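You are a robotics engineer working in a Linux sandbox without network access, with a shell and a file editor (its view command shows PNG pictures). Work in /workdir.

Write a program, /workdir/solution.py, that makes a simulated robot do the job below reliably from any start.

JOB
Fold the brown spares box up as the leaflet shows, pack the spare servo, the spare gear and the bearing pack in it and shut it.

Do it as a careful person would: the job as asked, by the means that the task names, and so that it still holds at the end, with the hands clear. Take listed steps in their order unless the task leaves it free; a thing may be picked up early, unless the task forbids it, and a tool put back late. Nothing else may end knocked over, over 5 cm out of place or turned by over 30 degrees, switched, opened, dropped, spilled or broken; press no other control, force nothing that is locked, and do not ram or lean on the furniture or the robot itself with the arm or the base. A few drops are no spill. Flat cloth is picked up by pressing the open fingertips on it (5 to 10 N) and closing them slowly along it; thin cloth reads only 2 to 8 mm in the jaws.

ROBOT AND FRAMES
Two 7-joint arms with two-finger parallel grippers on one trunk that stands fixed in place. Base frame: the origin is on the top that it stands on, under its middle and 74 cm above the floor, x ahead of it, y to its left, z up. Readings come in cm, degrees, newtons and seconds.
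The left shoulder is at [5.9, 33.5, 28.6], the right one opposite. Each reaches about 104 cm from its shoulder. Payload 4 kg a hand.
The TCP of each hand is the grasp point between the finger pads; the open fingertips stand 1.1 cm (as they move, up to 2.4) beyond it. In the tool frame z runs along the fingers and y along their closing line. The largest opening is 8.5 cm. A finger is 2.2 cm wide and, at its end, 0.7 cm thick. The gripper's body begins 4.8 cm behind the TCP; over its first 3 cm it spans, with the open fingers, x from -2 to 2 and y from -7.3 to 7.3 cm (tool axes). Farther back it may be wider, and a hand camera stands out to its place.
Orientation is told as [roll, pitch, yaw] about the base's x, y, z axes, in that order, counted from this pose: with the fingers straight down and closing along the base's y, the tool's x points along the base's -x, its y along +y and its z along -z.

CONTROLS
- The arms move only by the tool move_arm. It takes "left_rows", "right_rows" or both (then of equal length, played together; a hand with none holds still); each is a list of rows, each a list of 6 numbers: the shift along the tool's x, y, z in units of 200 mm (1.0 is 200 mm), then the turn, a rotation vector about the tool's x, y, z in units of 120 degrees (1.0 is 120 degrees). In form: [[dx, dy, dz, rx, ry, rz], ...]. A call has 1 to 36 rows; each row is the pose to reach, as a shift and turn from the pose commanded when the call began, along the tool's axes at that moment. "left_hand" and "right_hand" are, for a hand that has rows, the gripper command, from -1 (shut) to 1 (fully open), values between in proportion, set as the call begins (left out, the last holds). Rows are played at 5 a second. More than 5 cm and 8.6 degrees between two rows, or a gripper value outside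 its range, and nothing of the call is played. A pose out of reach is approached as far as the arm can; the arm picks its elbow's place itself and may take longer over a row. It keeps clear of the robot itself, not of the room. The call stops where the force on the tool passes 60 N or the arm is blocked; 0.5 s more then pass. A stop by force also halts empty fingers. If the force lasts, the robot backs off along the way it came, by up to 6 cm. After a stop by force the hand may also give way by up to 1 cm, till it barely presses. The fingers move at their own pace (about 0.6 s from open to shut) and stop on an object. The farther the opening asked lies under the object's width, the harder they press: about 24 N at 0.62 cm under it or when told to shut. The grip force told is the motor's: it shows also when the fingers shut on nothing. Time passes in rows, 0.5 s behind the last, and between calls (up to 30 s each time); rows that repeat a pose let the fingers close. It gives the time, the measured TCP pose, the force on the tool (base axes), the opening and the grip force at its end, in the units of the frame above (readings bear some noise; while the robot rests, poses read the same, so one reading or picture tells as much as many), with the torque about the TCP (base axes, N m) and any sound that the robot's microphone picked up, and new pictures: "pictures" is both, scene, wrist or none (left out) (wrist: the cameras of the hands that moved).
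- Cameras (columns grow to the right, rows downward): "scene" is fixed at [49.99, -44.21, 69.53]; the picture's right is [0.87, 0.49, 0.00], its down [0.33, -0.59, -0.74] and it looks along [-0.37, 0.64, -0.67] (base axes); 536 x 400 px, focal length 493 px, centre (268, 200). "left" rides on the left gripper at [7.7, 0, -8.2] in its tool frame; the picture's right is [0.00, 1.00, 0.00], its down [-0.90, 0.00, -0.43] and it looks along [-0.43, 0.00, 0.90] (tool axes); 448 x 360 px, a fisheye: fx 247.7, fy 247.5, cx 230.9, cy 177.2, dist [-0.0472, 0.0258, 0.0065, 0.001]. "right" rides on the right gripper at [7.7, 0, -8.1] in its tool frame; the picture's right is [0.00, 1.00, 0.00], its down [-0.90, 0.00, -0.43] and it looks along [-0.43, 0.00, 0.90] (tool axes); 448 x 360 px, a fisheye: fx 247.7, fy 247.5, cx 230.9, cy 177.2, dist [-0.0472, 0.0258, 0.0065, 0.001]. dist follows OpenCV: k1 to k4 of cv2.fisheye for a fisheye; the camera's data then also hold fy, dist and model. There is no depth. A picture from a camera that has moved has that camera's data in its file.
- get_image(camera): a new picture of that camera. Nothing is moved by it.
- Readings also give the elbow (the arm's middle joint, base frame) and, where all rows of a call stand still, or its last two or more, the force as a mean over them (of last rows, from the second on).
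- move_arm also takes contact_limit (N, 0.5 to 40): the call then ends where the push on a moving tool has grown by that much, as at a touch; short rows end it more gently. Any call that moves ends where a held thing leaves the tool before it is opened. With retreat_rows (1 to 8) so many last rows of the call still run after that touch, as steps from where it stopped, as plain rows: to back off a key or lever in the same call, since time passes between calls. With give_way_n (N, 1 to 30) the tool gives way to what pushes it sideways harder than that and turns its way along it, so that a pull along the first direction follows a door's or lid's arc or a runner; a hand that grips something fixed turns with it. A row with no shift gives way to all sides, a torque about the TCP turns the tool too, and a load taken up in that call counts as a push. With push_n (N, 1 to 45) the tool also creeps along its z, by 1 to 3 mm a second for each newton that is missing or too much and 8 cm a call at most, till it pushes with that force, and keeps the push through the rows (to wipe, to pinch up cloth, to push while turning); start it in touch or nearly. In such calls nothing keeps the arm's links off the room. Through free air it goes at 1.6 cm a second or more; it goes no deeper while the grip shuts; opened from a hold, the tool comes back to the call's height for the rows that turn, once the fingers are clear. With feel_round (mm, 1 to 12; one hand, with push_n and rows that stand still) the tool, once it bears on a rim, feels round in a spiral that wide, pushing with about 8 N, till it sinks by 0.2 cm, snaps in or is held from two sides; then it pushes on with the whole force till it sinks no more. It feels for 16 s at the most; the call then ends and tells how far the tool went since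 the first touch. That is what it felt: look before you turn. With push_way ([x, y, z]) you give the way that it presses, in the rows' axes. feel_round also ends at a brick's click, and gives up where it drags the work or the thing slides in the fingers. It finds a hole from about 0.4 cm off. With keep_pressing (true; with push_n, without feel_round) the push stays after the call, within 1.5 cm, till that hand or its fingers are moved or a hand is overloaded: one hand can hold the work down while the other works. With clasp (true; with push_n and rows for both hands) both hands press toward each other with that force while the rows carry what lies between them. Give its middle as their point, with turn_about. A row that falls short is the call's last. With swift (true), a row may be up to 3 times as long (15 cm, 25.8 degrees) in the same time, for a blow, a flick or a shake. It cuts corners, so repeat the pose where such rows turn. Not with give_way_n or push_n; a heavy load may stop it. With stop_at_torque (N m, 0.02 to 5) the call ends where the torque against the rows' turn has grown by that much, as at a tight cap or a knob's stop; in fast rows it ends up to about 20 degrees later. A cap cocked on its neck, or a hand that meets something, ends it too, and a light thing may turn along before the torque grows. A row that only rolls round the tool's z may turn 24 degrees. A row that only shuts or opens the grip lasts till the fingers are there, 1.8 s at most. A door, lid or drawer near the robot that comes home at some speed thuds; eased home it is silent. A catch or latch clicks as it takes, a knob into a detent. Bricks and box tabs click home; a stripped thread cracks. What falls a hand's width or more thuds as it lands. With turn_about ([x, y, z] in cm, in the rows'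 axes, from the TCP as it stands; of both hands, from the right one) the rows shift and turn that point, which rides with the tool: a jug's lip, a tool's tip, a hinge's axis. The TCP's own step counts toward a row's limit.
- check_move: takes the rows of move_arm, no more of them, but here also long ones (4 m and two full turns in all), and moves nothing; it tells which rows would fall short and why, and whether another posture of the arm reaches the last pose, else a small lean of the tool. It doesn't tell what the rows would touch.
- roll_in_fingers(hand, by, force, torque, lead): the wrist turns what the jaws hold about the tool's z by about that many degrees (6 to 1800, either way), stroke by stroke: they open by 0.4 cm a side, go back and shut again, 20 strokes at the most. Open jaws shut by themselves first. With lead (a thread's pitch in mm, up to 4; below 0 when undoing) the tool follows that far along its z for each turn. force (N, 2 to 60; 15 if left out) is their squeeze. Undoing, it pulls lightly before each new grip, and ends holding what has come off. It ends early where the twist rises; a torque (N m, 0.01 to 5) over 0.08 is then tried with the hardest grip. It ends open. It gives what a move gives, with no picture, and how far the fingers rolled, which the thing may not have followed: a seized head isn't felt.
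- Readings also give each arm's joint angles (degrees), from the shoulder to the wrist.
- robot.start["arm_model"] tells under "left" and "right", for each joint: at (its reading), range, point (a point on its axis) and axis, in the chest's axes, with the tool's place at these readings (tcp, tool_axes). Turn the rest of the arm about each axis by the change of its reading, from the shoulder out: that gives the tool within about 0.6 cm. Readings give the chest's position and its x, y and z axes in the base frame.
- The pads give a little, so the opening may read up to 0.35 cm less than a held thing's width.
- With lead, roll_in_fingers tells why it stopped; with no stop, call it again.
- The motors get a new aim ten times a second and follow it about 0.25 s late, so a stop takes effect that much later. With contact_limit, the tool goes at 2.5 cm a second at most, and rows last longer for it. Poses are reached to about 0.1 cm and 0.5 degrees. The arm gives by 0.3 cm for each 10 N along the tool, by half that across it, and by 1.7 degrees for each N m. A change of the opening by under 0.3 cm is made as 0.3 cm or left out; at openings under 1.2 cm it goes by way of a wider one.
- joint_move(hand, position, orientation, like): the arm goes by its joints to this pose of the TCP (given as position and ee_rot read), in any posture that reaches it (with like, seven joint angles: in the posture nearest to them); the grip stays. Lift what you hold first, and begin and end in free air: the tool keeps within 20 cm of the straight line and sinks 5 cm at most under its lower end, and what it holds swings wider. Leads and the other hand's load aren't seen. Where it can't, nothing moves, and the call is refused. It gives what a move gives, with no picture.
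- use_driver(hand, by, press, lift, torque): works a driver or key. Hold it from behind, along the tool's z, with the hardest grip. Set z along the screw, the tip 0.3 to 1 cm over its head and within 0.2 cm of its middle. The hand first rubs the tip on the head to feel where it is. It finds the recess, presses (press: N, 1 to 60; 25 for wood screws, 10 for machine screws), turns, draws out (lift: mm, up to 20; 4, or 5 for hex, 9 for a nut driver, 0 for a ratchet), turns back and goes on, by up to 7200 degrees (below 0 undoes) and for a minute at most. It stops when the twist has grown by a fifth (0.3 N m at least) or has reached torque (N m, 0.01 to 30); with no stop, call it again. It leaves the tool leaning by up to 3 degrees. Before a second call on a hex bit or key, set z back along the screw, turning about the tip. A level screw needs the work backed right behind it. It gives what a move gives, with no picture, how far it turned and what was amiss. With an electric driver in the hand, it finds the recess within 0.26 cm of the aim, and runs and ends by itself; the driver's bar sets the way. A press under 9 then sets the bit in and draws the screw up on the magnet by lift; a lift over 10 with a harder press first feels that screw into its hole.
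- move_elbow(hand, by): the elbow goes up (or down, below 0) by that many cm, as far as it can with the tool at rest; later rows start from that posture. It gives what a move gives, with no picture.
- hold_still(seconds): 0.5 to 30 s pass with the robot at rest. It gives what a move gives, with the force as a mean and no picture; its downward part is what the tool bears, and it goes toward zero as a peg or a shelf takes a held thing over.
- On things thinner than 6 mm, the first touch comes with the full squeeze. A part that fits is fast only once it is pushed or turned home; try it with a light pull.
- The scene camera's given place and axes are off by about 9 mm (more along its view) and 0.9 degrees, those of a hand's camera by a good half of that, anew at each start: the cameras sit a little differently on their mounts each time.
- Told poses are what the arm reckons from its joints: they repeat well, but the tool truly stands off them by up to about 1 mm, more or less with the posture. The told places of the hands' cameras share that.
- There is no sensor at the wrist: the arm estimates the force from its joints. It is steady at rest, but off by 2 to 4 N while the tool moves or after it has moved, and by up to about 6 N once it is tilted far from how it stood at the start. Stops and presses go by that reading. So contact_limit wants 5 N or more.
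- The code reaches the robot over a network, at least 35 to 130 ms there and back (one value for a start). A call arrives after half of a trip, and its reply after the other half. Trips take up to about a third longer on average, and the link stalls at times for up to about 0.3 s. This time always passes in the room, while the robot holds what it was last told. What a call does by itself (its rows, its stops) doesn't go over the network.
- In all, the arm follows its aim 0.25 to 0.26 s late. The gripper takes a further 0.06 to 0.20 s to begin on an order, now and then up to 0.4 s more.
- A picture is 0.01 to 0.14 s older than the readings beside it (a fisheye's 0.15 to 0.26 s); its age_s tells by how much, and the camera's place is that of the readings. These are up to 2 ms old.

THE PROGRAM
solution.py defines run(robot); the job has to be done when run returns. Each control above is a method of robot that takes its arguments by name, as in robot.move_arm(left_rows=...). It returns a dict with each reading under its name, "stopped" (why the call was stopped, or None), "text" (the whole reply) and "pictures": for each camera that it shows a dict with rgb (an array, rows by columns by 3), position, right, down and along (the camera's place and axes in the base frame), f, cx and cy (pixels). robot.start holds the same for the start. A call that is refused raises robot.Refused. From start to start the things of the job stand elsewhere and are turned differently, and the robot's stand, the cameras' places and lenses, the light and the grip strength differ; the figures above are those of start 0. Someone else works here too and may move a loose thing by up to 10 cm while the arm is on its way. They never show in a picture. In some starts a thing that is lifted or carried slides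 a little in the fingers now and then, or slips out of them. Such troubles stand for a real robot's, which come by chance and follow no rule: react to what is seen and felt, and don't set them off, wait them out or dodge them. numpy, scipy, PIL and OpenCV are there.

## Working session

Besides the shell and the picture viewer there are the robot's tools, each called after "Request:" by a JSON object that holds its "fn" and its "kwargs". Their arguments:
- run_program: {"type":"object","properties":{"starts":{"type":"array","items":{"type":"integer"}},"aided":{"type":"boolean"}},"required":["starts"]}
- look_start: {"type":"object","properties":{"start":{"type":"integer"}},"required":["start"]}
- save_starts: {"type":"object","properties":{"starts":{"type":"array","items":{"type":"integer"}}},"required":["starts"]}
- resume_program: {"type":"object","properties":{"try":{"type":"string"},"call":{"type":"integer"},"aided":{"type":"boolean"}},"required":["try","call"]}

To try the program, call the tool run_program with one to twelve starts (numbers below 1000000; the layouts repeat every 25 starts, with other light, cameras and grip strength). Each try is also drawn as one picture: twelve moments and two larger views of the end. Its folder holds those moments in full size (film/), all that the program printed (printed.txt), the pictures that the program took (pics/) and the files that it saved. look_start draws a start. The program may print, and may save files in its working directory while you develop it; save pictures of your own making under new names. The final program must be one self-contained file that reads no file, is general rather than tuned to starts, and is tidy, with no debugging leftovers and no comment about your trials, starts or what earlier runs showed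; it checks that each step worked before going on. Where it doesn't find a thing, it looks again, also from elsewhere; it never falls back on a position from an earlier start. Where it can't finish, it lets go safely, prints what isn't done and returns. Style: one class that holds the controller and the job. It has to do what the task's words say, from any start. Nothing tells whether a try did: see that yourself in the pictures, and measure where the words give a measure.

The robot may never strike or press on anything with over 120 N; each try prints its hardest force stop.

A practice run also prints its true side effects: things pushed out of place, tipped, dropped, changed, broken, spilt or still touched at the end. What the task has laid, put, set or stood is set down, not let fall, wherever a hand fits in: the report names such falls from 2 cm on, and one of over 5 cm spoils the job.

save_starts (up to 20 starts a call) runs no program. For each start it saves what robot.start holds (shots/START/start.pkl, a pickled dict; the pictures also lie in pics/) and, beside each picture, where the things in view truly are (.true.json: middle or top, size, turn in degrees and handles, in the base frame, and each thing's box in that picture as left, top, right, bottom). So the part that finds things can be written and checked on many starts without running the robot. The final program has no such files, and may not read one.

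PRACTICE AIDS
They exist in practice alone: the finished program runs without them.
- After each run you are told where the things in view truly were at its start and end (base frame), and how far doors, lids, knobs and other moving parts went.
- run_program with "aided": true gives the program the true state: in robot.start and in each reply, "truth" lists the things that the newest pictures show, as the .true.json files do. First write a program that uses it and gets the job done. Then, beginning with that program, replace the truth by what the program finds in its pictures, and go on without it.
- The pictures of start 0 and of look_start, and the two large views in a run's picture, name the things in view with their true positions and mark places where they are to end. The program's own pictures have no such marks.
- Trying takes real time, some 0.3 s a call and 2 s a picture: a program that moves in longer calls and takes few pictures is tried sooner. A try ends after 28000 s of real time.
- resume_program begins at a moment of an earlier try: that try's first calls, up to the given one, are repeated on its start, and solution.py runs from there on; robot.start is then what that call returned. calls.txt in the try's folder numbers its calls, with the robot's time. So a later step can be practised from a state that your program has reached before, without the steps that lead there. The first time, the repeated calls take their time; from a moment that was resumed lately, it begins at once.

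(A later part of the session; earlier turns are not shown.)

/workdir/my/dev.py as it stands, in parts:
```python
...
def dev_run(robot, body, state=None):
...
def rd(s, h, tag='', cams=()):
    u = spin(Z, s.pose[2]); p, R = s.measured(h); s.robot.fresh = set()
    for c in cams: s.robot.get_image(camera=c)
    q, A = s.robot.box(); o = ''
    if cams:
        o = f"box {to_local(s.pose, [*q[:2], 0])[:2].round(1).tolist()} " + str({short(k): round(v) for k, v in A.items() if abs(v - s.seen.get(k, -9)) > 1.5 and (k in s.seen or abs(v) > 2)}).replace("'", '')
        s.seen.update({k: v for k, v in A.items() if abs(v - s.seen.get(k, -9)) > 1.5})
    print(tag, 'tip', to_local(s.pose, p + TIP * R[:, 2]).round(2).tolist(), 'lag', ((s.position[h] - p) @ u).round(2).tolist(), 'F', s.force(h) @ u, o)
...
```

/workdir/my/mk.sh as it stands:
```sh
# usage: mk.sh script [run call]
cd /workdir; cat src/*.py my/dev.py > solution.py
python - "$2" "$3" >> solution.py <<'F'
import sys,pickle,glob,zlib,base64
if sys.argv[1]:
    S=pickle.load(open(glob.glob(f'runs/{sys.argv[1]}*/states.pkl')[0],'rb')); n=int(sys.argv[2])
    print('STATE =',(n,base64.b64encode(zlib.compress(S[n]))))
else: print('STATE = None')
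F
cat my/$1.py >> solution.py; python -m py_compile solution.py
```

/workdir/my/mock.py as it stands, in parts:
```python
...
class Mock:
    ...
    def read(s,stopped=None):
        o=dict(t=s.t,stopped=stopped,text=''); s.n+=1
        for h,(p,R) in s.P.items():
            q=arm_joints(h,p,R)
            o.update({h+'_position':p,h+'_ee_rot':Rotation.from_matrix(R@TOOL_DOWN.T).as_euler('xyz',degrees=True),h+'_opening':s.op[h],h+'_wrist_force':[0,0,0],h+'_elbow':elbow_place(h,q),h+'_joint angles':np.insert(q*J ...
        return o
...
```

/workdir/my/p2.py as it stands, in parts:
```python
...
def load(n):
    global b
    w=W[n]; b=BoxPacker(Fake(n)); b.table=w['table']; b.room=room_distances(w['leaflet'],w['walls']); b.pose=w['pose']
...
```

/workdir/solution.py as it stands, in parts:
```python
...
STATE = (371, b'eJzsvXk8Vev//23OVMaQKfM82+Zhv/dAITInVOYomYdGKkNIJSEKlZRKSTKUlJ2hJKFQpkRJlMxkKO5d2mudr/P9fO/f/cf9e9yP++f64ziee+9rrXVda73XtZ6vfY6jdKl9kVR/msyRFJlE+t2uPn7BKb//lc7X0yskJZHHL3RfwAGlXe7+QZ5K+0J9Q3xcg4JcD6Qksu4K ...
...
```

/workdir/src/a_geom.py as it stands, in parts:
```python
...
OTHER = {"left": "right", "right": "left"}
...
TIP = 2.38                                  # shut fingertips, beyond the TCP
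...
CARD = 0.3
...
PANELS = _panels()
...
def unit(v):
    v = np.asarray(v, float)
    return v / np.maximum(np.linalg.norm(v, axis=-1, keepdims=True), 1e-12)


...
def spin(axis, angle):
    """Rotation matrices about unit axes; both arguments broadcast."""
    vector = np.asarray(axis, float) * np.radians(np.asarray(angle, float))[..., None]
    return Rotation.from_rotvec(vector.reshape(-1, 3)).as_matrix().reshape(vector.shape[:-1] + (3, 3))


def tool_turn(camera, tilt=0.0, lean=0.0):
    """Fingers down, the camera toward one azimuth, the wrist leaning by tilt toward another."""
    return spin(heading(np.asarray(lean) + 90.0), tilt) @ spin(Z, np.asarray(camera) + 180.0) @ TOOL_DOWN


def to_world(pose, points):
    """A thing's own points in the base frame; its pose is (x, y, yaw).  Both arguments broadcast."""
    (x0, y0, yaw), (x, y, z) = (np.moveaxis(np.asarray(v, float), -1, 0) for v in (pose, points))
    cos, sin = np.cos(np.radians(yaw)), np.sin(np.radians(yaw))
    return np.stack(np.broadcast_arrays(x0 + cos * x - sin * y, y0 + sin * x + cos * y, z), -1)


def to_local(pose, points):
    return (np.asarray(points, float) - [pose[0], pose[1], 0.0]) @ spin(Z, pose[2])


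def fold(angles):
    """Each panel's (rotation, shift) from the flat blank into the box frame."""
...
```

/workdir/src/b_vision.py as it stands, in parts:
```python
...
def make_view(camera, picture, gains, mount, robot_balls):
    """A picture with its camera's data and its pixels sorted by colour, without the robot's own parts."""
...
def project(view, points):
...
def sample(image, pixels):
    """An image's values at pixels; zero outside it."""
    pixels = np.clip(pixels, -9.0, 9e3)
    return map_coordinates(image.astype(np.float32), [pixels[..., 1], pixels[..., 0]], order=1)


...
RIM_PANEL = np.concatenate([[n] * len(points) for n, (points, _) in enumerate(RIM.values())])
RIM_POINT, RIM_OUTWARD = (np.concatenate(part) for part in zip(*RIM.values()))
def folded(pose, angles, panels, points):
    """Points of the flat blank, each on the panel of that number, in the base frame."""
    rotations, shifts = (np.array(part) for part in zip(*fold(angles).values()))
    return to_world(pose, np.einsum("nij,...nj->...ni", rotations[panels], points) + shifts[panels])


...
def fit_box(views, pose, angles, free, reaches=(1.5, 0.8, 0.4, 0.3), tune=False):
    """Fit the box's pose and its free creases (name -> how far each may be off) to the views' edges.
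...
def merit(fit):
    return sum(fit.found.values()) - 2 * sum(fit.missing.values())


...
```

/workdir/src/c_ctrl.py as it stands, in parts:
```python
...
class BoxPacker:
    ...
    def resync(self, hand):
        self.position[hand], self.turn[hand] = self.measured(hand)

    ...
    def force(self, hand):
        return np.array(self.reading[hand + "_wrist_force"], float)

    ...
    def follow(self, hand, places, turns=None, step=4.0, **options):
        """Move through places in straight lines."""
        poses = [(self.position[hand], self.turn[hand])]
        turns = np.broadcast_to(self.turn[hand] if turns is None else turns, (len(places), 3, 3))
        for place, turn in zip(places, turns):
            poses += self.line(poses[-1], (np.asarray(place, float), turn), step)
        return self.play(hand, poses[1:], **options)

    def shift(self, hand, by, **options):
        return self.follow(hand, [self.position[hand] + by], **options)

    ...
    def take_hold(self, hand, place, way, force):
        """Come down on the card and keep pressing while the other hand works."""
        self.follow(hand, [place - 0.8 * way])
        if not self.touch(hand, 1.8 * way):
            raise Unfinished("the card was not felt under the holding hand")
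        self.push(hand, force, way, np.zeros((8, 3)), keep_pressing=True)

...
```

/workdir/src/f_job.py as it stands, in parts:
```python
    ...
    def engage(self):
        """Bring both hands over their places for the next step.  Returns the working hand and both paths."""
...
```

```bash
cd /workdir; python - <<'E'
import pickle
R=pickle.load(open('runs/057_start22/rec.pkl','rb'))
sh=lambda n:''.join(x[0] for x in n.split())
for r in R[4:]:
    print(r['n'], list(r['outcome'] or [''])[0], {sh(k):v for k,v in sorted(r['truth'][1].items()) if abs(v)>1})
E
```

```text
107  {}
126 right side {'rbe': -1.1, 'rfe': -1.1, 'rs': 83.1}
134  {'rbe': -1.1, 'rfe': -1.1, 'rs': 83.1}
153 left side {'ls': 82.1, 'rbe': -1.1, 'rfe': -1.1, 'rs': 83.0}
161  {'ls': 82.1, 'rbe': -1.1, 'rfe': -1.1, 'rs': 83.0}
177 right back ear {'ls': 78.7, 'rbe': 90.1, 'rs': 79.9}
185  {'ls': 78.7, 'rbe': 90.1, 'rs': 79.9}
203 right front ear {'ls': 78.7, 'rbe': 90.1, 'rfe': 91.3, 'rs': 77.4}
211  {'ls': 78.7, 'rbe': 90.1, 'rs': 77.4}
227 left front ear {'fw': -1.2, 'iw': 1.2, 'lbe': -1.4, 'lfe': 13.0, 'ls': 82.1, 'rbe': 90.0, 'rs': 77.4}
235  {'fw': -1.2, 'lbe': -1.4, 'lfe': 13.0, 'ls': 82.1, 'rbe': 90.0, 'rfe': 91.1, 'rs': 77.4}
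245  {'lbe': -1.4, 'lfe': 13.0, 'ls': 82.3, 'rbe': 89.9, 'rfe': 91.1, 'rs': 77.4}
253  {'iw': 1.2, 'lbe': -1.4, 'lfe': 13.0, 'ls': 82.3, 'rbe': 89.9, 'rs': 77.4}
269 left front ear {'bw': 1.1, 'fw': -4.2, 'iw': 1.4, 'lbe': -1.4, 'lfe': 35.0, 'ls': 82.2, 'rbe': 89.8, 'rs': 77.4, 'wt': 1.5}
277  {'bw': 1.1, 'fw': -4.2, 'iw': 1.4, 'lbe': -1.4, 'lfe': 35.0, 'ls': 82.2, 'rbe': 89.8, 'rs': 77.4, 'wt': 1.5}
293 left front ear {'fw': -3.9, 'iw': 1.4, 'lbe': -1.4, 'lfe': 90.6, 'ls': 78.6, 'rbe': 89.8, 'rs': 77.4, 'wt': 1.4}
301  {'lbe': -1.4, 'lfe': 90.6, 'ls': 78.6, 'rbe': 89.8, 'rfe': 91.0, 'rs': 77.4}
319 left back ear {'lbe': 89.9, 'lfe': 90.6, 'ls': 75.7, 'rbe': 89.8, 'rfe': 90.9, 'rs': 77.3}
327  {'fw': -3.8, 'iw': 1.4, 'lbe': 89.9, 'lfe': 90.6, 'ls': 75.7, 'rbe': 89.8, 'rfe': 90.9, 'rs': 77.3, 'wt': 1.4}
344 inner wall {'fw': -2.5, 'iw': 67.4, 'lbe': 89.9, 'lfe': 90.6, 'ls': 75.7, 'rbe': 89.8, 'rfe': 90.9, 'rs': 77.3, 'wt': 2.3}
352  {'fw': -2.5, 'iw': 67.4, 'lbe': 89.9, 'lfe': 90.6, 'ls': 75.7, 'rbe': 89.8, 'rfe': 90.9, 'rs': 77.3, 'wt': 2.3}
371 front wall {'fw': 50.1, 'iw': 33.6, 'lbe': 89.8, 'lfe': 90.6, 'ls': 75.7, 'rbe': 89.8, 'rfe': 90.9, 'rs': 77.3, 'wt': 1.3}
379  {'fw': 50.1, 'iw': 33.6, 'lbe': 89.8, 'lfe': 90.6, 'ls': 75.7, 'rbe': 89.8, 'rfe': 90.9, 'rs': 77.3, 'wt': 1.3}
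396 front wall {'fw': 51.8, 'iw': 68.2, 'lbe': 89.5, 'lfe': 88.0, 'ls': 82.6, 'rbe': 89.5, 'rfe': 88.1, 'rs': 83.6, 'wt': 13.6}
404  {'fw': 51.8, 'iw': 68.2, 'lbe': 89.5, 'lfe': 88.0, 'ls': 82.6, 'rbe': 89.5, 'rfe': 88.1, 'rs': 83.6, 'wt': 13.6}
414  {'fw': 51.6, 'iw': 68.0, 'lbe': 89.5, 'lfe': 88.0, 'ls': 82.6, 'rbe': 89.5, 'rfe': 88.1, 'rs': 83.4, 'wt': 13.6}
422  {'fw': 51.6, 'iw': 68.0, 'lbe': 89.5, 'lfe': 88.0, 'ls': 82.6, 'rbe': 89.5, 'rfe': 88.1, 'rs': 83.4, 'wt': 13.6}
439 front wall {'fw': 19.4, 'iw': 53.6, 'lbe': 89.4, 'lfe': 88.0, 'ls': 82.5, 'rbe': 89.5, 'rfe': 88.1, 'rs': 83.3, 'wt': 7.0}
447  {'fw': 19.4, 'iw': 53.6, 'lbe': 89.4, 'lfe': 88.0, 'ls': 82.5, 'rbe': 89.5, 'rfe': 88.1, 'rs': 83.3, 'wt': 7.0}
464 front wall {'fw': 19.7, 'iw': 53.7, 'lbe': 89.4, 'lfe': 88.0, 'ls': 82.4, 'rbe': 89.4, 'rfe': 88.1, 'rs': 83.3, 'wt': 6.2}
472  {'fw': 19.7, 'iw': 53.7, 'lbe': 89.4, 'lfe': 88.0, 'ls': 82.4, 'rbe': 89.4, 'rfe': 88.1, 'rs': 83.3, 'wt': 6.2}
489 front wall {'fw': 13.4, 'iw': 53.6, 'lbe': 89.3, 'lfe': 87.9, 'ls': 82.4, 'rbe': 89.4, 'rfe': 88.1, 'rs': 83.2, 'wt': 6.0}
```

```bash
cd /workdir; cat > my/x1.py <<'E'
def body(b):
    h = 'right'; u = spin(Z, b.pose[2]); C = ('scene', h)
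    b.resync(h); b.resync('left'); R = u @ tool_turn(-90)
    W = [(-3.0, 5.5), (-2.8, 4.4), (-3.0, 3.3), (-3.6, 2.4), (-4.5, 1.8), (-5.2, 1.6), (-5.8, 1.6), (-7.5, 1.6)]
    P = [to_world(b.pose, [0, y, z - 0.12 + TIP]) for y, z in W]
    st = b.follow(h, P, R, step=0.15); rd(b, h, 'roll', C)
    for i in range(9):
        b.shift(h, u @ [0, 0, -0.25], step=0.1); rd(b, h, i, C)
        if np.linalg.norm(b.force(h)) > 50: break
def run(robot): dev_run(robot, body, STATE)
E
sh my/mk.sh x1 057 371
```

```text
(no output)
```

Request:
{"fn": "resume_program", "kwargs": {"try": "057_start22", "call": 385}}

```text
start 22: the program crashed; ended at 721 s after 4 calls; force stops 0; side effects: spares box is still touched; spares box inner is still touched; picture: runs/062_start22/film.png
truly, at the start (base frame, cm): brown spares box middle [25.5, -21.3, 0.2], turned 12.0 degrees; spare servo middle [25.2, -60.3, 1.0], turned 97.0 degrees; brown spares box inside top [25.4, -21.1, 0.3], turned 12.0 degrees; spare gear middle [26.5, -52.2, 1.0], turned 30.0 degrees; bearing pack middle [26.1, 18.0, 1.1], turned -119.0 degrees; brown spares box inner wall middle [28.7, -36.5, 0.2], turned to 0.0 degrees (shut 90.0, open 0.0); brown spares box right front ear middle [39.4, -28.8, 0.2], turned to -0.0 degrees (shut 90.0, open 0.0); brown spares box wall top middle [28.1, -33.8, 0.2], turned to -0.0 degrees (shut 90.0, open 0.0); brown spares box front wall middle [27.5, -31.1, 0.2], turned to -0.0 degrees (shut 90.0, open 0.0); brown spares box right back ear middle [35.2, -9.0, 0.2], turned to 0.0 degrees (shut 90.0, open 0.0); brown spares box right lid wing middle [32.1, 0.5, 0.2], turned to 0.0 degrees (shut 90.0, open 0.0); brown spares box right side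 middle [37.3, -18.8, 0.2], turned to 0.0 degrees (shut 90.0, open 0.0); brown spares box left front ear middle [15.8, -33.8, 0.2], turned to -0.0 degrees (shut 90.0, open 0.0); brown spares box back wall middle [23.4, -11.4, 0.2], turned to -0.0 degrees (shut 90.0, open 0.0); brown spares box lid middle [21.4, -2.1, 0.2], turned to 0.0 degrees (shut 90.0, open 0.0)
truly, at the end (base frame, cm): brown spares box middle [31.5, -2.9, 0.1], turned 10.0 degrees; spare servo middle [25.2, -60.3, 1.0], turned 97.0 degrees; brown spares box inside top [31.5, -2.8, 0.3], turned 10.0 degrees; spare gear middle [26.5, -52.2, 1.0], turned 30.0 degrees; bearing pack middle [2.0, 14.0, 1.1], turned -60.0 degrees; brown spares box inner wall middle [32.7, -9.8, 3.0], turned to 122.2 degrees (shut 90.0, open 0.0); brown spares box wall top middle [32.8, -10.2, 5.2], turned to 54.6 degrees (shut 90.0, open 0.0); brown spares box front wall middle [32.8, -10.5, 2.6], turned to 90.6 degrees (shut 90.0, open 0.0); brown spares box back wall middle [29.9, 7.0, 0.2], turned to 0.3 degrees (shut 90.0, open 0.0); brown spares box right back ear middle [37.3, 5.5, 2.6], turned to 89.7 degrees (shut 90.0, open 0.0); brown spares box right front ear middle [39.5, -9.0, 2.7], turned to 89.9 degrees (shut 90.0, open 0.0); brown spares box left front ear middle [26.0, -11.3, 2.7], turned to 89.9 degrees (shut 90.0, open 0.0); brown spares box left back ear middle [23.4, 3.1, 2.6], turned to 89.8 degrees (shut 90.0, open 0.0); brown spares box right side middle [41.2, -1.3, 2.6], turned to 87.6 degrees (shut 90.0, open 0.0); brown spares box left side middle [21.9, -4.6, 2.6], turned to 87.6 degrees (shut 90.0, open 0.0); brown spares box lid middle [28.3, 16.4, 0.2], turned to -0.3 degrees (shut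 90.0, open 0.0)
truly, parts that move: brown spares box inner wall turns from 90 (shut) to 0 (open) degrees: 0 at the start, 0 to 122.3 on the way, 122.2 at the end; brown spares box right front ear turns from 90 (shut) to 0 (open) degrees: -0 at the start, -0 to 92.4 on the way, 89.9 at the end; brown spares box wall top turns from 90 (shut) to 0 (open) degrees: -0 at the start, -0 to 54.6 on the way, 54.6 at the end; brown spares box front wall turns from 90 (shut) to 0 (open) degrees: -0 at the start, -0 to 91 on the way, 90.6 at the end; brown spares box right back ear turns from 90 (shut) to 0 (open) degrees: 0 at the start, 0 to 89.8 on the way, 89.7 at the end; brown spares box right lid wing turns from 90 (shut) to 0 (open) degrees: 0 at the start, 0 to 0.3 on the way, 0.2 at the end; brown spares box right side turns from 90 (shut) to 0 (open) degrees: 0 at the start, 0 to 87.6 on the way, 87.6 at the end; brown spares box left front ear turns from 90 (shut) to 0 (open) degrees: -0 at the start, -0 to 92 on the way, 89.9 at the end
t=721 calls=4 real=12
Traceback (most recent call last):
  File "solution.py", line 1819, in run
    def run(robot): dev_run(robot, body, STATE)
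                    ~~~~~~~^^^^^^^^^^^^^^^^^^^^
  File "solution.py", line 1795, in dev_run
    try: body(b); print('FINISHED')
         ~~~~^^^
  File "solution.py", line 1815, in body
    st = b.follow(h, P, R, step=0.15); rd(b, h, 'roll', C)
                                       ~~^^^^^^^^^^^^^^^^^
  File "solution.py", line 1805, in rd
    o = f"box {to_local(s.pose, [*q[:2], 0])[:2].round(1).tolist()} " + str({short(k): round(v) for k, v in A.items() if abs(v - s.seen.get(k, -9)) > 1.5 and (k in s.seen or abs(v) > 2)}).replace("'", '')
                                  ~^^^^
TypeError: 'NoneType' object is not subscriptable
```

Request:
{"fn": "resume_program", "kwargs": {"try": "057_start22", "call": 385, "aided": true}}

```text
start 22: the program ran to its end; ended at 732 s after 31 calls; force stops 0; side effects: spares box is still touched; spares box inner is still touched; picture: runs/063_start22/film.png
truly, at the start (base frame, cm): brown spares box middle [25.5, -21.3, 0.2], turned 12.0 degrees; spare servo middle [25.2, -60.3, 1.0], turned 97.0 degrees; brown spares box inside top [25.4, -21.1, 0.3], turned 12.0 degrees; spare gear middle [26.5, -52.2, 1.0], turned 30.0 degrees; bearing pack middle [26.1, 18.0, 1.1], turned -119.0 degrees; brown spares box inner wall middle [28.7, -36.5, 0.2], turned to 0.0 degrees (shut 90.0, open 0.0); brown spares box right front ear middle [39.4, -28.8, 0.2], turned to -0.0 degrees (shut 90.0, open 0.0); brown spares box wall top middle [28.1, -33.8, 0.2], turned to -0.0 degrees (shut 90.0, open 0.0); brown spares box front wall middle [27.5, -31.1, 0.2], turned to -0.0 degrees (shut 90.0, open 0.0); brown spares box right back ear middle [35.2, -9.0, 0.2], turned to 0.0 degrees (shut 90.0, open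 0.0); brown spares box right lid wing middle [32.1, 0.5, 0.2], turned to 0.0 degrees (shut 90.0, open 0.0); brown spares box right side middle [37.3, -18.8, 0.2], turned to 0.0 degrees (shut 90.0, open 0.0); brown spares box left front ear middle [15.8, -33.8, 0.2], turned to -0.0 degrees (shut 90.0, open 0.0); brown spares box back wall middle [23.4, -11.4, 0.2], turned to -0.0 degrees (shut 90.0, open 0.0); brown spares box lid middle [21.4, -2.1, 0.2], turned to 0.0 degrees (shut 90.0, open 0.0)
truly, at the end (base frame, cm): brown spares box middle [31.6, -3.1, 0.1], turned 10.0 degrees; spare servo middle [25.2, -60.3, 1.0], turned 97.0 degrees; brown spares box inside top [31.6, -2.9, 0.3], turned 10.0 degrees; spare gear middle [26.5, -52.2, 1.0], turned 30.0 degrees; bearing pack middle [2.0, 14.0, 1.1], turned -60.0 degrees; brown spares box inner wall middle [32.7, -9.9, 2.9], turned to 112.8 degrees (shut 90.0, open 0.0); brown spares box front wall middle [32.9, -10.6, 2.6], turned to 89.9 degrees (shut 90.0, open 0.0); brown spares box wall top middle [32.8, -10.3, 5.1], turned to 63.4 degrees (shut 90.0, open 0.0); brown spares box back wall middle [29.9, 6.9, 0.2], turned to 0.3 degrees (shut 90.0, open 0.0); brown spares box right back ear middle [37.3, 5.3, 2.6], turned to 89.7 degrees (shut 90.0, open 0.0); brown spares box right front ear middle [39.5, -9.2, 2.7], turned to 89.6 degrees (shut 90.0, open 0.0); brown spares box left front ear middle [26.1, -11.4, 2.7], turned to 89.6 degrees (shut 90.0, open 0.0); brown spares box left back ear middle [23.4, 3.0, 2.6], turned to 89.8 degrees (shut 90.0, open 0.0); brown spares box right side middle [41.2, -1.4, 2.6], turned to 88.0 degrees (shut 90.0, open 0.0); brown spares box left side middle [22.0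, -4.7, 2.6], turned to 88.0 degrees (shut 90.0, open 0.0); brown spares box lid middle [28.3, 16.3, 0.2], turned to -0.3 degrees (shut 90.0, open 0.0)
truly, parts that move: brown spares box inner wall turns from 90 (shut) to 0 (open) degrees: 0 at the start, 0 to 122.3 on the way, 112.8 at the end; brown spares box right front ear turns from 90 (shut) to 0 (open) degrees: -0 at the start, -0 to 92.4 on the way, 89.6 at the end; brown spares box wall top turns from 90 (shut) to 0 (open) degrees: -0 at the start, -0 to 63.4 on the way, 63.4 at the end; brown spares box front wall turns from 90 (shut) to 0 (open) degrees: -0 at the start, -0 to 91 on the way, 89.9 at the end; brown spares box right back ear turns from 90 (shut) to 0 (open) degrees: 0 at the start, 0 to 89.8 on the way, 89.7 at the end; brown spares box right lid wing turns from 90 (shut) to 0 (open) degrees: 0 at the start, 0 to 0.3 on the way, 0.2 at the end; brown spares box right side turns from 90 (shut) to 0 (open) degrees: 0 at the start, 0 to 88 on the way, 88 at the end; brown spares box left front ear turns from 90 (shut) to 0 (open) degrees: -0 at the start, -0 to 92 on the way, 89.6 at the end
roll tip [0.2, -6.28, 1.28] lag [-0.18, -1.18, 0.2] F [ 1.4 17.8 -3.7] box [0.1, -0.6] {iw: 122, wt: 54, fw: 91, rbe: 90, rfe: 90, lfe: 90, rs: 88, ls: 88, lbe: 90}
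0 tip [0.21, -6.32, 1.27] lag [-0.18, -1.14, -0.04] F [ 0.5 17.   1.3] box [0.2, -0.6] {}
1 tip [0.22, -6.34, 1.26] lag [-0.19, -1.13, -0.28] F [ 0.5 14.6  8.5] box [0.2, -0.6] {wt: 56}
2 tip [0.21, -6.36, 1.24] lag [-0.19, -1.12, -0.51] F [-0.5 14.3 13.6] box [0.2, -0.6] {iw: 120}
3 tip [0.22, -6.36, 1.21] lag [-0.2, -1.12, -0.73] F [-1.4 14.  18.3] box [0.2, -0.6] {iw: 118, wt: 59}
4 tip [0.25, -6.3, 0.99] lag [-0.22, -1.19, -0.76] F [-1.8 14.1 20.3] box [0.2, -0.6] {iw: 115, wt: 62}
5 tip [0.26, -6.25, 0.45] lag [-0.23, -1.25, -0.47] F [-0.5 16.7 11. ] box [0.2, -0.6] {iw: 113}
6 tip [0.25, -6.25, 0.27] lag [-0.22, -1.24, -0.54] F [ 0.3 15.3 13.2] box [0.2, -0.7] {wt: 63}
7 tip [0.26, -6.26, 0.26] lag [-0.23, -1.24, -0.78] F [-0.7 14.2 20. ] box [0.2, -0.7] {}
8 tip [0.26, -6.27, 0.25] lag [-0.23, -1.23, -1.02] F [-1.6 13.9 23.3] box [0.2, -0.7] {}
FINISHED
t=732 calls=31 real=27
```

```bash
cd /workdir; cat > my/x2.py <<'E'
def body(b):
    name = 'left front ear'; C = ('scene', 'right')
    hand, (places, turns), held = b.engage(); u = spin(Z, b.pose[2])
    print(hand, (u.T @ turns[0]).round(2).tolist(), 'hold', to_local(b.pose, held[0][-1]), (u.T @ held[1][0]).round(2).tolist())
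    b.follow(hand, places[:1], turns[:1]); b.follow(OTHER[hand], held[0][:1], held[1][:1]); b.take_hold(OTHER[hand], held[0][-1], -Z, 38.0)
    for j in range(1, len(places), 2):
        st = b.follow(hand, places[j:j + 2], turns[j:j + 2]); rd(b, hand, j, C); print('   q', b.reading[hand + '_joint angles'])
        if st or np.linalg.norm(b.force(hand)) > 25: break
def run(robot): dev_run(robot, body, STATE)
E
sh my/mk.sh x2 057 203
```

```text
(no output)
```

Request:
{"fn": "resume_program", "kwargs": {"try": "057_start22", "call": 203, "aided": true}}

```text
start 22: the program ran to its end; ended at 434 s after 28 calls; force stops 0; side effects: spares box back is still touched; spares box left front ear is still touched; picture: runs/064_start22/film.png
truly, at the start (base frame, cm): brown spares box middle [25.5, -21.3, 0.2], turned 12.0 degrees; spare servo middle [25.2, -60.3, 1.0], turned 97.0 degrees; brown spares box inside top [25.4, -21.1, 0.3], turned 12.0 degrees; spare gear middle [26.5, -52.2, 1.0], turned 30.0 degrees; bearing pack middle [26.1, 18.0, 1.1], turned -119.0 degrees; brown spares box inner wall middle [28.7, -36.5, 0.2], turned to 0.0 degrees (shut 90.0, open 0.0); brown spares box right front ear middle [39.4, -28.8, 0.2], turned to -0.0 degrees (shut 90.0, open 0.0); brown spares box wall top middle [28.1, -33.8, 0.2], turned to -0.0 degrees (shut 90.0, open 0.0); brown spares box front wall middle [27.5, -31.1, 0.2], turned to -0.0 degrees (shut 90.0, open 0.0); brown spares box right back ear middle [35.2, -9.0, 0.2], turned to 0.0 degrees (shut 90.0, open 0.0); brown spares box right lid wing middle [32.1, 0.5, 0.2], turned to 0.0 degrees (shut 90.0, open 0.0); brown spares box right side middle [37.3, -18.8, 0.2],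 turned to 0.0 degrees (shut 90.0, open 0.0); brown spares box left front ear middle [15.8, -33.8, 0.2], turned to -0.0 degrees (shut 90.0, open 0.0); brown spares box back wall middle [23.4, -11.4, 0.2], turned to -0.0 degrees (shut 90.0, open 0.0); brown spares box lid middle [21.4, -2.1, 0.2], turned to 0.0 degrees (shut 90.0, open 0.0)
truly, at the end (base frame, cm): brown spares box middle [32.5, -2.8, 0.5], turned 12.0 degrees; spare servo middle [25.2, -60.3, 1.0], turned 97.0 degrees; brown spares box inside top [32.4, -2.6, 0.6], turned 12.0 degrees; spare gear middle [26.5, -52.2, 1.0], turned 30.0 degrees; bearing pack middle [2.0, 14.0, 1.1], turned -60.0 degrees; brown spares box left front ear middle [27.2, -13.9, 2.7], turned to 29.5 degrees (shut 90.0, open 0.0); brown spares box right back ear middle [38.3, 6.1, 3.1], turned to 90.1 degrees (shut 90.0, open 0.0); brown spares box back wall middle [30.4, 7.0, 0.1], turned to 2.2 degrees (shut 90.0, open 0.0); brown spares box front wall middle [34.6, -12.6, 0.5], turned to -10.3 degrees (shut 90.0, open 0.0); brown spares box wall top middle [35.2, -15.3, 0.1], turned to 6.5 degrees (shut 90.0, open 0.0); brown spares box inner wall middle [35.7, -17.9, 0.2], turned to 1.9 degrees (shut 90.0, open 0.0); brown spares box lid middle [28.3, 16.4, 0.3], turned to 1.3 degrees (shut 90.0, open 0.0); brown spares box right lid wing middle [39.1, 19.0, 0.3], turned to 0.1 degrees (shut 90.0, open 0.0); brown spares box left side middle [23.8, -4.6, 2.8], turned to 110.2 degrees (shut 90.0, open 0.0); brown spares box right side middle [42.4, -0.5, 2.8], turned to 77.4 degrees (shut 90.0, open 0.0); brown spares box left back ear middle [21.7, 5.2, 2.3], turned to -1.4 degrees (shut 90.0, open 0.0)
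truly, parts that move: brown spares box inner wall turns from 90 (shut) to 0 (open) degrees: 0 at the start, 0 to 2.3 on the way, 1.9 at the end; brown spares box right front ear turns from 90 (shut) to 0 (open) degrees: -0 at the start, -10.4 to 152.8 on the way, 91.3 at the end; brown spares box wall top turns from 90 (shut) to 0 (open) degrees: -0 at the start, -0 to 6.5 on the way, 6.5 at the end; brown spares box front wall turns from 90 (shut) to 0 (open) degrees: -0 at the start, -10.3 to 0.1 on the way, -10.3 at the end; brown spares box right back ear turns from 90 (shut) to 0 (open) degrees: 0 at the start, -10.4 to 151 on the way, 90.1 at the end; brown spares box right lid wing turns from 90 (shut) to 0 (open) degrees: 0 at the start, 0 to 0.1 on the way, 0.1 at the end; brown spares box right side turns from 90 (shut) to 0 (open) degrees: 0 at the start, 0 to 139.5 on the way, 77.4 at the end; brown spares box left front ear turns from 90 (shut) to 0 (open) degrees: -0 at the start, -7.2 to 29.5 on the way, 29.5 at the end
right [[0.95, -0.0, -0.31], [-0.0, -1.0, 0.0], [-0.31, 0.0, -0.95]] hold [ 5.  11.   2.9] [[0.91, 0.09, -0.41], [-0.09, -0.91, -0.41], [-0.41, 0.41, -0.82]]
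1 tip [-12.6, -11.06, 1.83] lag [-0.02, -0.01, -0.03] F [-0.6 -0.2 -0.4] box [0.1, 0.1] {rs: 77, rbe: 90, ls: 79, lfe: 3}
   q [15.8, 36.8, -26.3, 130.2, 12.0, 32.6, -40.2]
3 tip [-11.09, -11.82, 1.78] lag [-0.07, -0.01, 0.02] F [-1.4 -1.4 -0.6] box [0.1, 0.1] {ls: 91, lfe: 11}
   q [14.0, 37.3, -25.8, 128.3, 12.5, 34.4, -38.3]
5 tip [-9.47, -12.04, 1.8] lag [-0.03, 0.02, 0.0] F [-2.1  0.5  1. ] box [0.1, 0.1] {ls: 104, fw: -3, lfe: 17}
   q [12.9, 38.0, -25.6, 125.6, 12.7, 36.6, -36.8]
7 tip [-8.39, -11.82, 1.92] lag [0.57, 0.3, -0.11] F [-11.8  -6.1   8.2] box [0.1, 0.1] {bw: 2, ls: 109, fw: -8, wt: 4, iw: 2, lfe: 26}
   q [12.9, 39.0, -25.6, 122.7, 12.4, 39.6, -36.1]
9 tip [-7.33, -11.58, 2.02] lag [0.89, 1.19, -0.2] F [-14.6 -21.9  10.2] box [0.7, 0.2] {fw: -10, wt: 6, lfe: 30}
   q [13.7, 39.9, -25.1, 119.8, 12.3, 42.3, -36.2]
FINISHED
t=434 calls=28 real=14
```

```bash
cd /workdir; cat > my/v1.py <<'E'
import sys,glob,pickle; sys.path.insert(0,'/workdir')
exec(''.join(open(f).read() for f in sorted(glob.glob('/workdir/src/*.py'))))
np.set_printoptions(suppress=True, linewidth=200, precision=1)
sh=lambda n:''.join(x[0] for x in n.split())
def load(run): return pickle.load(open(glob.glob(f'/workdir/runs/{run}*/rec.pkl')[0],'rb'))
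def views(r): return [make_view(c,{**q,'rgb':cv2.imdecode(q['rgb'],1)},r['gains'][c],r['mounts'][c],b) for c,q,b in r['shots']]
def draw(r,V,fits,f='/workdir/my/m.png',z=1):
    out=[]
    for v,(c,q,b) in zip(V,r['shots']):
        im=cv2.imdecode(q['rgb'],1)[...,::-1].copy(); im=cv2.resize(im,None,fx=z,fy=z)
        for (pose,ang),col in zip(fits,[(0,255,0),(0,0,255),(255,0,0)]):
            for p in project(v,folded(pose,ang,RIM_PANEL,RIM_POINT)): 
                if np.abs(p).max()<2000: cv2.circle(im,tuple(int(x) for x in (p+.5)*z),1,col,-1)
        out.append(cv2.copyMakeBorder(im,0,int(400*z)-im.shape[0],0,0,0))
    cv2.imwrite(f,np.hstack(out))
if __name__=='__main__':
  for r in load(sys.argv[1]):
    if not r['outcome']: continue
    V=views(r); pose,A=r['prior']; O=r['outcome']; o=''
    for a in ({**A,**O},A):
        f=fit_box(V,pose,a,dict.fromkeys(O,12.))
        o+=f" | {merit(f)} "+' '.join(f"{sh(k)}={f.angles[k]:.0f}~{f.doubt[k]:.0f}+{f.found[k]}-{f.missing[k]}" for k in list(O)[:3])
    print(r['n'],[round(r['truth'][1].get(k,-99)) for k in list(O)[:3]],o)
    if str(r['n']) in sys.argv[2:]: draw(r,V,[(r['truth'][0],{**A,**r['truth'][1]})])
E
python my/v1.py 057 203
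```

```text
126 [83]  | 311 rs=75~2+34-0 | 180 rs=0~12+0-0
153 [82]  | 333 ls=82~0+41-0 | 172 ls=64~10+1-20
177 [90]  | 249 rbe=93~12+2-0 | 251 rbe=-1~1+13-2
203 [91]  | 246 rfe=93~12+0-0 | 249 rfe=-2~4+3-0
227 [13]  | 244 lfe=80~3+14-0 | 230 lfe=10~3+23-8
269 [35]  | 328 lfe=35~1+21-0 | 325 lfe=35~1+21-0
293 [91]  | 309 lfe=89~3+12-0 | 270 lfe=53~2+5-13
319 [90]  | 340 lbe=93~12+0-0 | 324 lbe=3~4+7-7
344 [67]  | 251 iw=67~1+50-1 | 139 iw=-35~1+23-32
371 [50, 34]  | 290 fw=51~1+18-0 iw=33~1+48-0 | 120 fw=41~3+14-2 iw=51~5+10-28
396 [52, 14, 68]  | -46 fw=87~15+2-0 wt=90~12+0-0 iw=90~12+0-0 | 8 fw=93~9+1-0 wt=-2~13+0-0 iw=28~14+15-12
439 [19, 7, 54]  | 174 fw=92~2+12-0 wt=90~12+6-0 iw=90~12+0-0 | 120 fw=50~12+0-6 wt=9~14+0-1 iw=63~13+13-13
464 [20, 6, 54]  | 176 fw=91~2+14-0 wt=90~12+6-0 iw=90~12+0-0 | 214 fw=20~1+5-0 wt=8~9+9-0 iw=52~8+45-0
489 [13, 6, 54]  | 172 fw=92~2+14-0 wt=90~12+6-0 iw=90~12+0-0 | 202 fw=14~1+8-0 wt=6~9+3-0 iw=54~8+38-0
```

View /workdir/my/m.png

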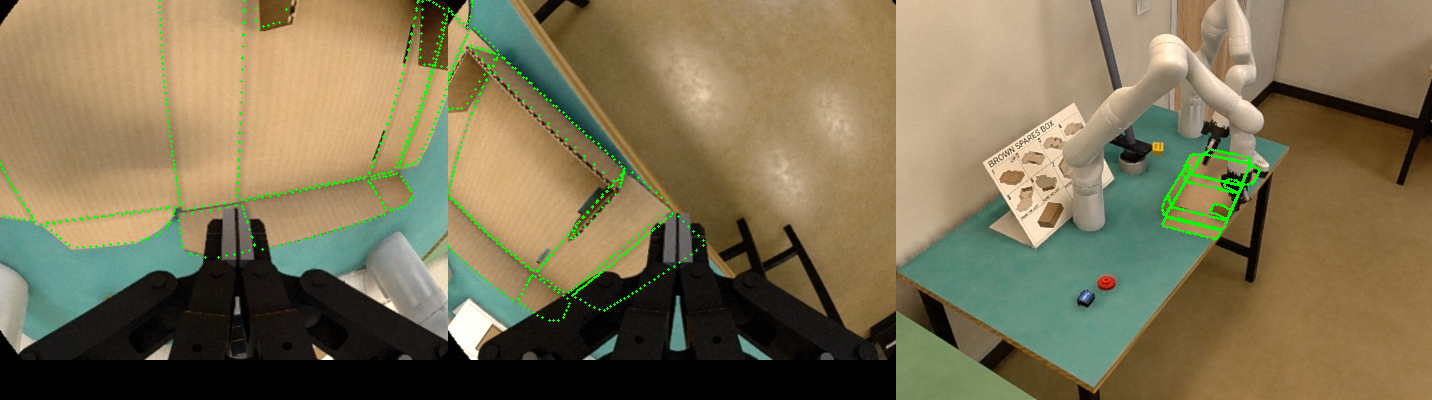

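```bash
cd /workdir; cat > my/v2.py <<'E'
exec(open('/workdir/my/v1.py').read().split("if __name__")[0])
import time
def rim_creases():
    """For each point of the rim, the number of the panel whose crease it lies on, or -1 on a cut edge."""
    found = np.full(len(RIM_POINT), -1)
    for n, (parent, crease, outward, outline) in enumerate(PANELS.values()):
        if parent:
            offset, corners = RIM_POINT - [*crease, 0.0], np.array(outline)
            along = (RIM_POINT[:, :2] > corners.min(0) - 0.1).all(1) & (RIM_POINT[:, :2] < corners.max(0) + 0.1).all(1)
            found[(np.abs(offset @ outward) < 0.2) & along] = n
    return found
RIM_CREASE = rim_creases()
def unblocked(view, pose, angles, points):
    eye, local = to_local(pose, view.position), to_local(pose, points)
    clear = np.ones(len(points), bool)
    for name, (rot, shift) in fold(angles).items():
        a, b = (local - shift) @ rot - CARD / 2 * Z, (eye - shift) @ rot - CARD / 2 * Z
        hit = (a + (b - a) * (a[:, 2] / (a[:, 2] - b[2]))[:, None])[:, :2]
        corners = np.array(PANELS[name][3])
        clear &= ~((a[:, 2] * np.sign(b[2]) < -0.1) & (hit > corners.min(0)).all(1) & (hit < corners.max(0)).all(1))
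    return clear
def likeness(views, pose, angles):
    bent = np.array([angles.get(name, 0.0) > 30 for name in PANELS] + [True])[RIM_CREASE]
    edge, ahead, within = (folded(pose, angles, RIM_PANEL, RIM_POINT + CARD / 2 * Z + step) for step in (0.0, 0.1 * np.cross(Z, RIM_OUTWARD), -0.6 * RIM_OUTWARD))
    scores = np.zeros(len(edge))
    for view in views:
        pixels = project(view, edge)
        normals = unit((project(view, ahead) - pixels)[:, ::-1] * [1, -1])
        span = 0.5 + 0.3 * view.focal[0] / np.linalg.norm(edge - view.position, axis=-1)
        line = pixels + np.linspace(-1, 1, 9)[:, None, None] * span[:, None] * normals
        shade = sample(view.shade, line)
        seen = (sample(~view.hidden, line).min(0) > 0.9) & unblocked(view, pose, angles, edge)
        strength = np.clip(np.ptp(shade, axis=0) / THR, 0, 1) 
        scores += (seen & bent) * (2 * strength - 1.2)
        scores -= 2.0 * sample(view.colours['table'], project(view, within))
    return scores
THR=0.2
if __name__=='__main__':
  for r in load(sys.argv[1]):
    if not r['outcome']: continue
    V=views(r); pose,A=r['prior']; O=r['outcome']; T={**A,**r['truth'][1]}; pose=fit_box(V,r['truth'][0],T,{}).pose
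    k=list(O)[0]; th=np.arange(-8,120,4.); t=time.time()
    S=np.array([likeness(V,pose,{**T,k:a}).sum() for a in th])
    print(r['n'],sh(k),round(T[k]),'best',th[S.argmax()],f'{time.time()-t:.1f}s',' '.join(f'{s:.0f}' for s in S-np.median(S)))
E
python my/v2.py 057
```

```text
126 rs 83 best 80.0 0.2s -231 -235 -242 -246 -245 -250 -250 -255 -255 -249 -146 -125 -93 -66 -47 23 17 9 -7 11 75 122 143 137 132 90 61 30 19 15 8 7
153 ls 82 best 84.0 0.2s -78 -75 -79 -83 -81 -80 -79 -75 -74 -73 -41 -37 -32 -27 -19 -7 7 21 37 63 136 244 325 326 289 255 259 222 214 214 221 224
177 rbe 90 best 92.0 0.2s -30 -10 -3 1 -1 -7 -15 -18 -19 -23 -8 -17 -15 -16 -16 -12 -4 5 13 21 26 28 37 55 78 80 78 63 49 43 35 30
203 rfe 91 best 88.0 0.2s 20 20 16 -0 -10 -10 -9 -9 -7 -6 -10 -11 -13 -12 -13 -12 -7 -5 -2 6 11 16 24 38 50 49 49 38 24 11 2 0
227 lfe 13 best 16.0 0.2s -32 -24 -9 19 39 45 53 48 26 6 0 -5 -8 -9 -10 -7 -5 -6 -3 4 10 11 12 8 3 -5 0 5 -0 -2 -0 -0
269 lfe 35 best 36.0 0.2s -108 -100 -96 -87 -78 -64 -51 -41 -17 9 42 45 44 33 16 9 5 1 -1 1 2 1 4 2 11 4 -4 -9 -14 -17 -16 -16
293 lfe 91 best 92.0 0.2s -84 -73 -68 -63 -62 -65 -71 -67 -57 -48 -36 -34 -26 -18 -10 -4 4 11 19 26 46 59 73 88 100 102 96 81 76 64 63 64
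319 lbe 90 best 96.0 0.2s -55 -47 -33 -12 -19 -35 -39 -38 -38 -36 -20 -19 -13 -10 -10 -4 4 7 10 13 19 24 33 39 48 49 51 44 30 25 26 25
344 iw 67 best 68.0 0.2s -205 -210 -210 -198 -192 -190 -185 -178 -171 -157 -57 -43 -39 -19 -3 1 33 103 115 117 107 82 72 40 24 22 16 15 12 4 -0 0
371 fw 50 best 52.0 0.2s -588 -594 -575 -554 -521 -462 -406 -373 -312 -303 -231 -185 -77 42 199 253 146 28 -1 -8 16 43 51 28 34 35 58 38 41 18 1 -3
396 fw 52 best 52.0 0.2s -477 -443 -429 -378 -349 -327 -257 -202 -153 -116 -37 6 93 207 284 347 291 170 114 53 49 51 42 55 45 -6 13 19 -15 -14 -26 -19
439 fw 19 best 20.0 0.2s -158 -83 -22 29 56 85 194 237 138 -4 -19 -59 -65 -62 -54 -51 -46 -56 -56 -48 -45 -13 4 25 32 60 77 82 89 26 13 11
464 fw 20 best 20.0 0.2s -142 -68 -24 38 47 79 179 229 151 -6 -16 -37 -56 -69 -65 -55 -48 -67 -66 -49 -40 -13 6 21 30 55 66 80 81 15 9 7
489 fw 13 best 12.0 0.2s -39 3 61 86 146 209 199 102 -7 -74 -57 -54 -119 -92 -105 -124 -124 -111 -93 -77 -43 -21 -0 0 8 60 84 103 109 94 44 39
```

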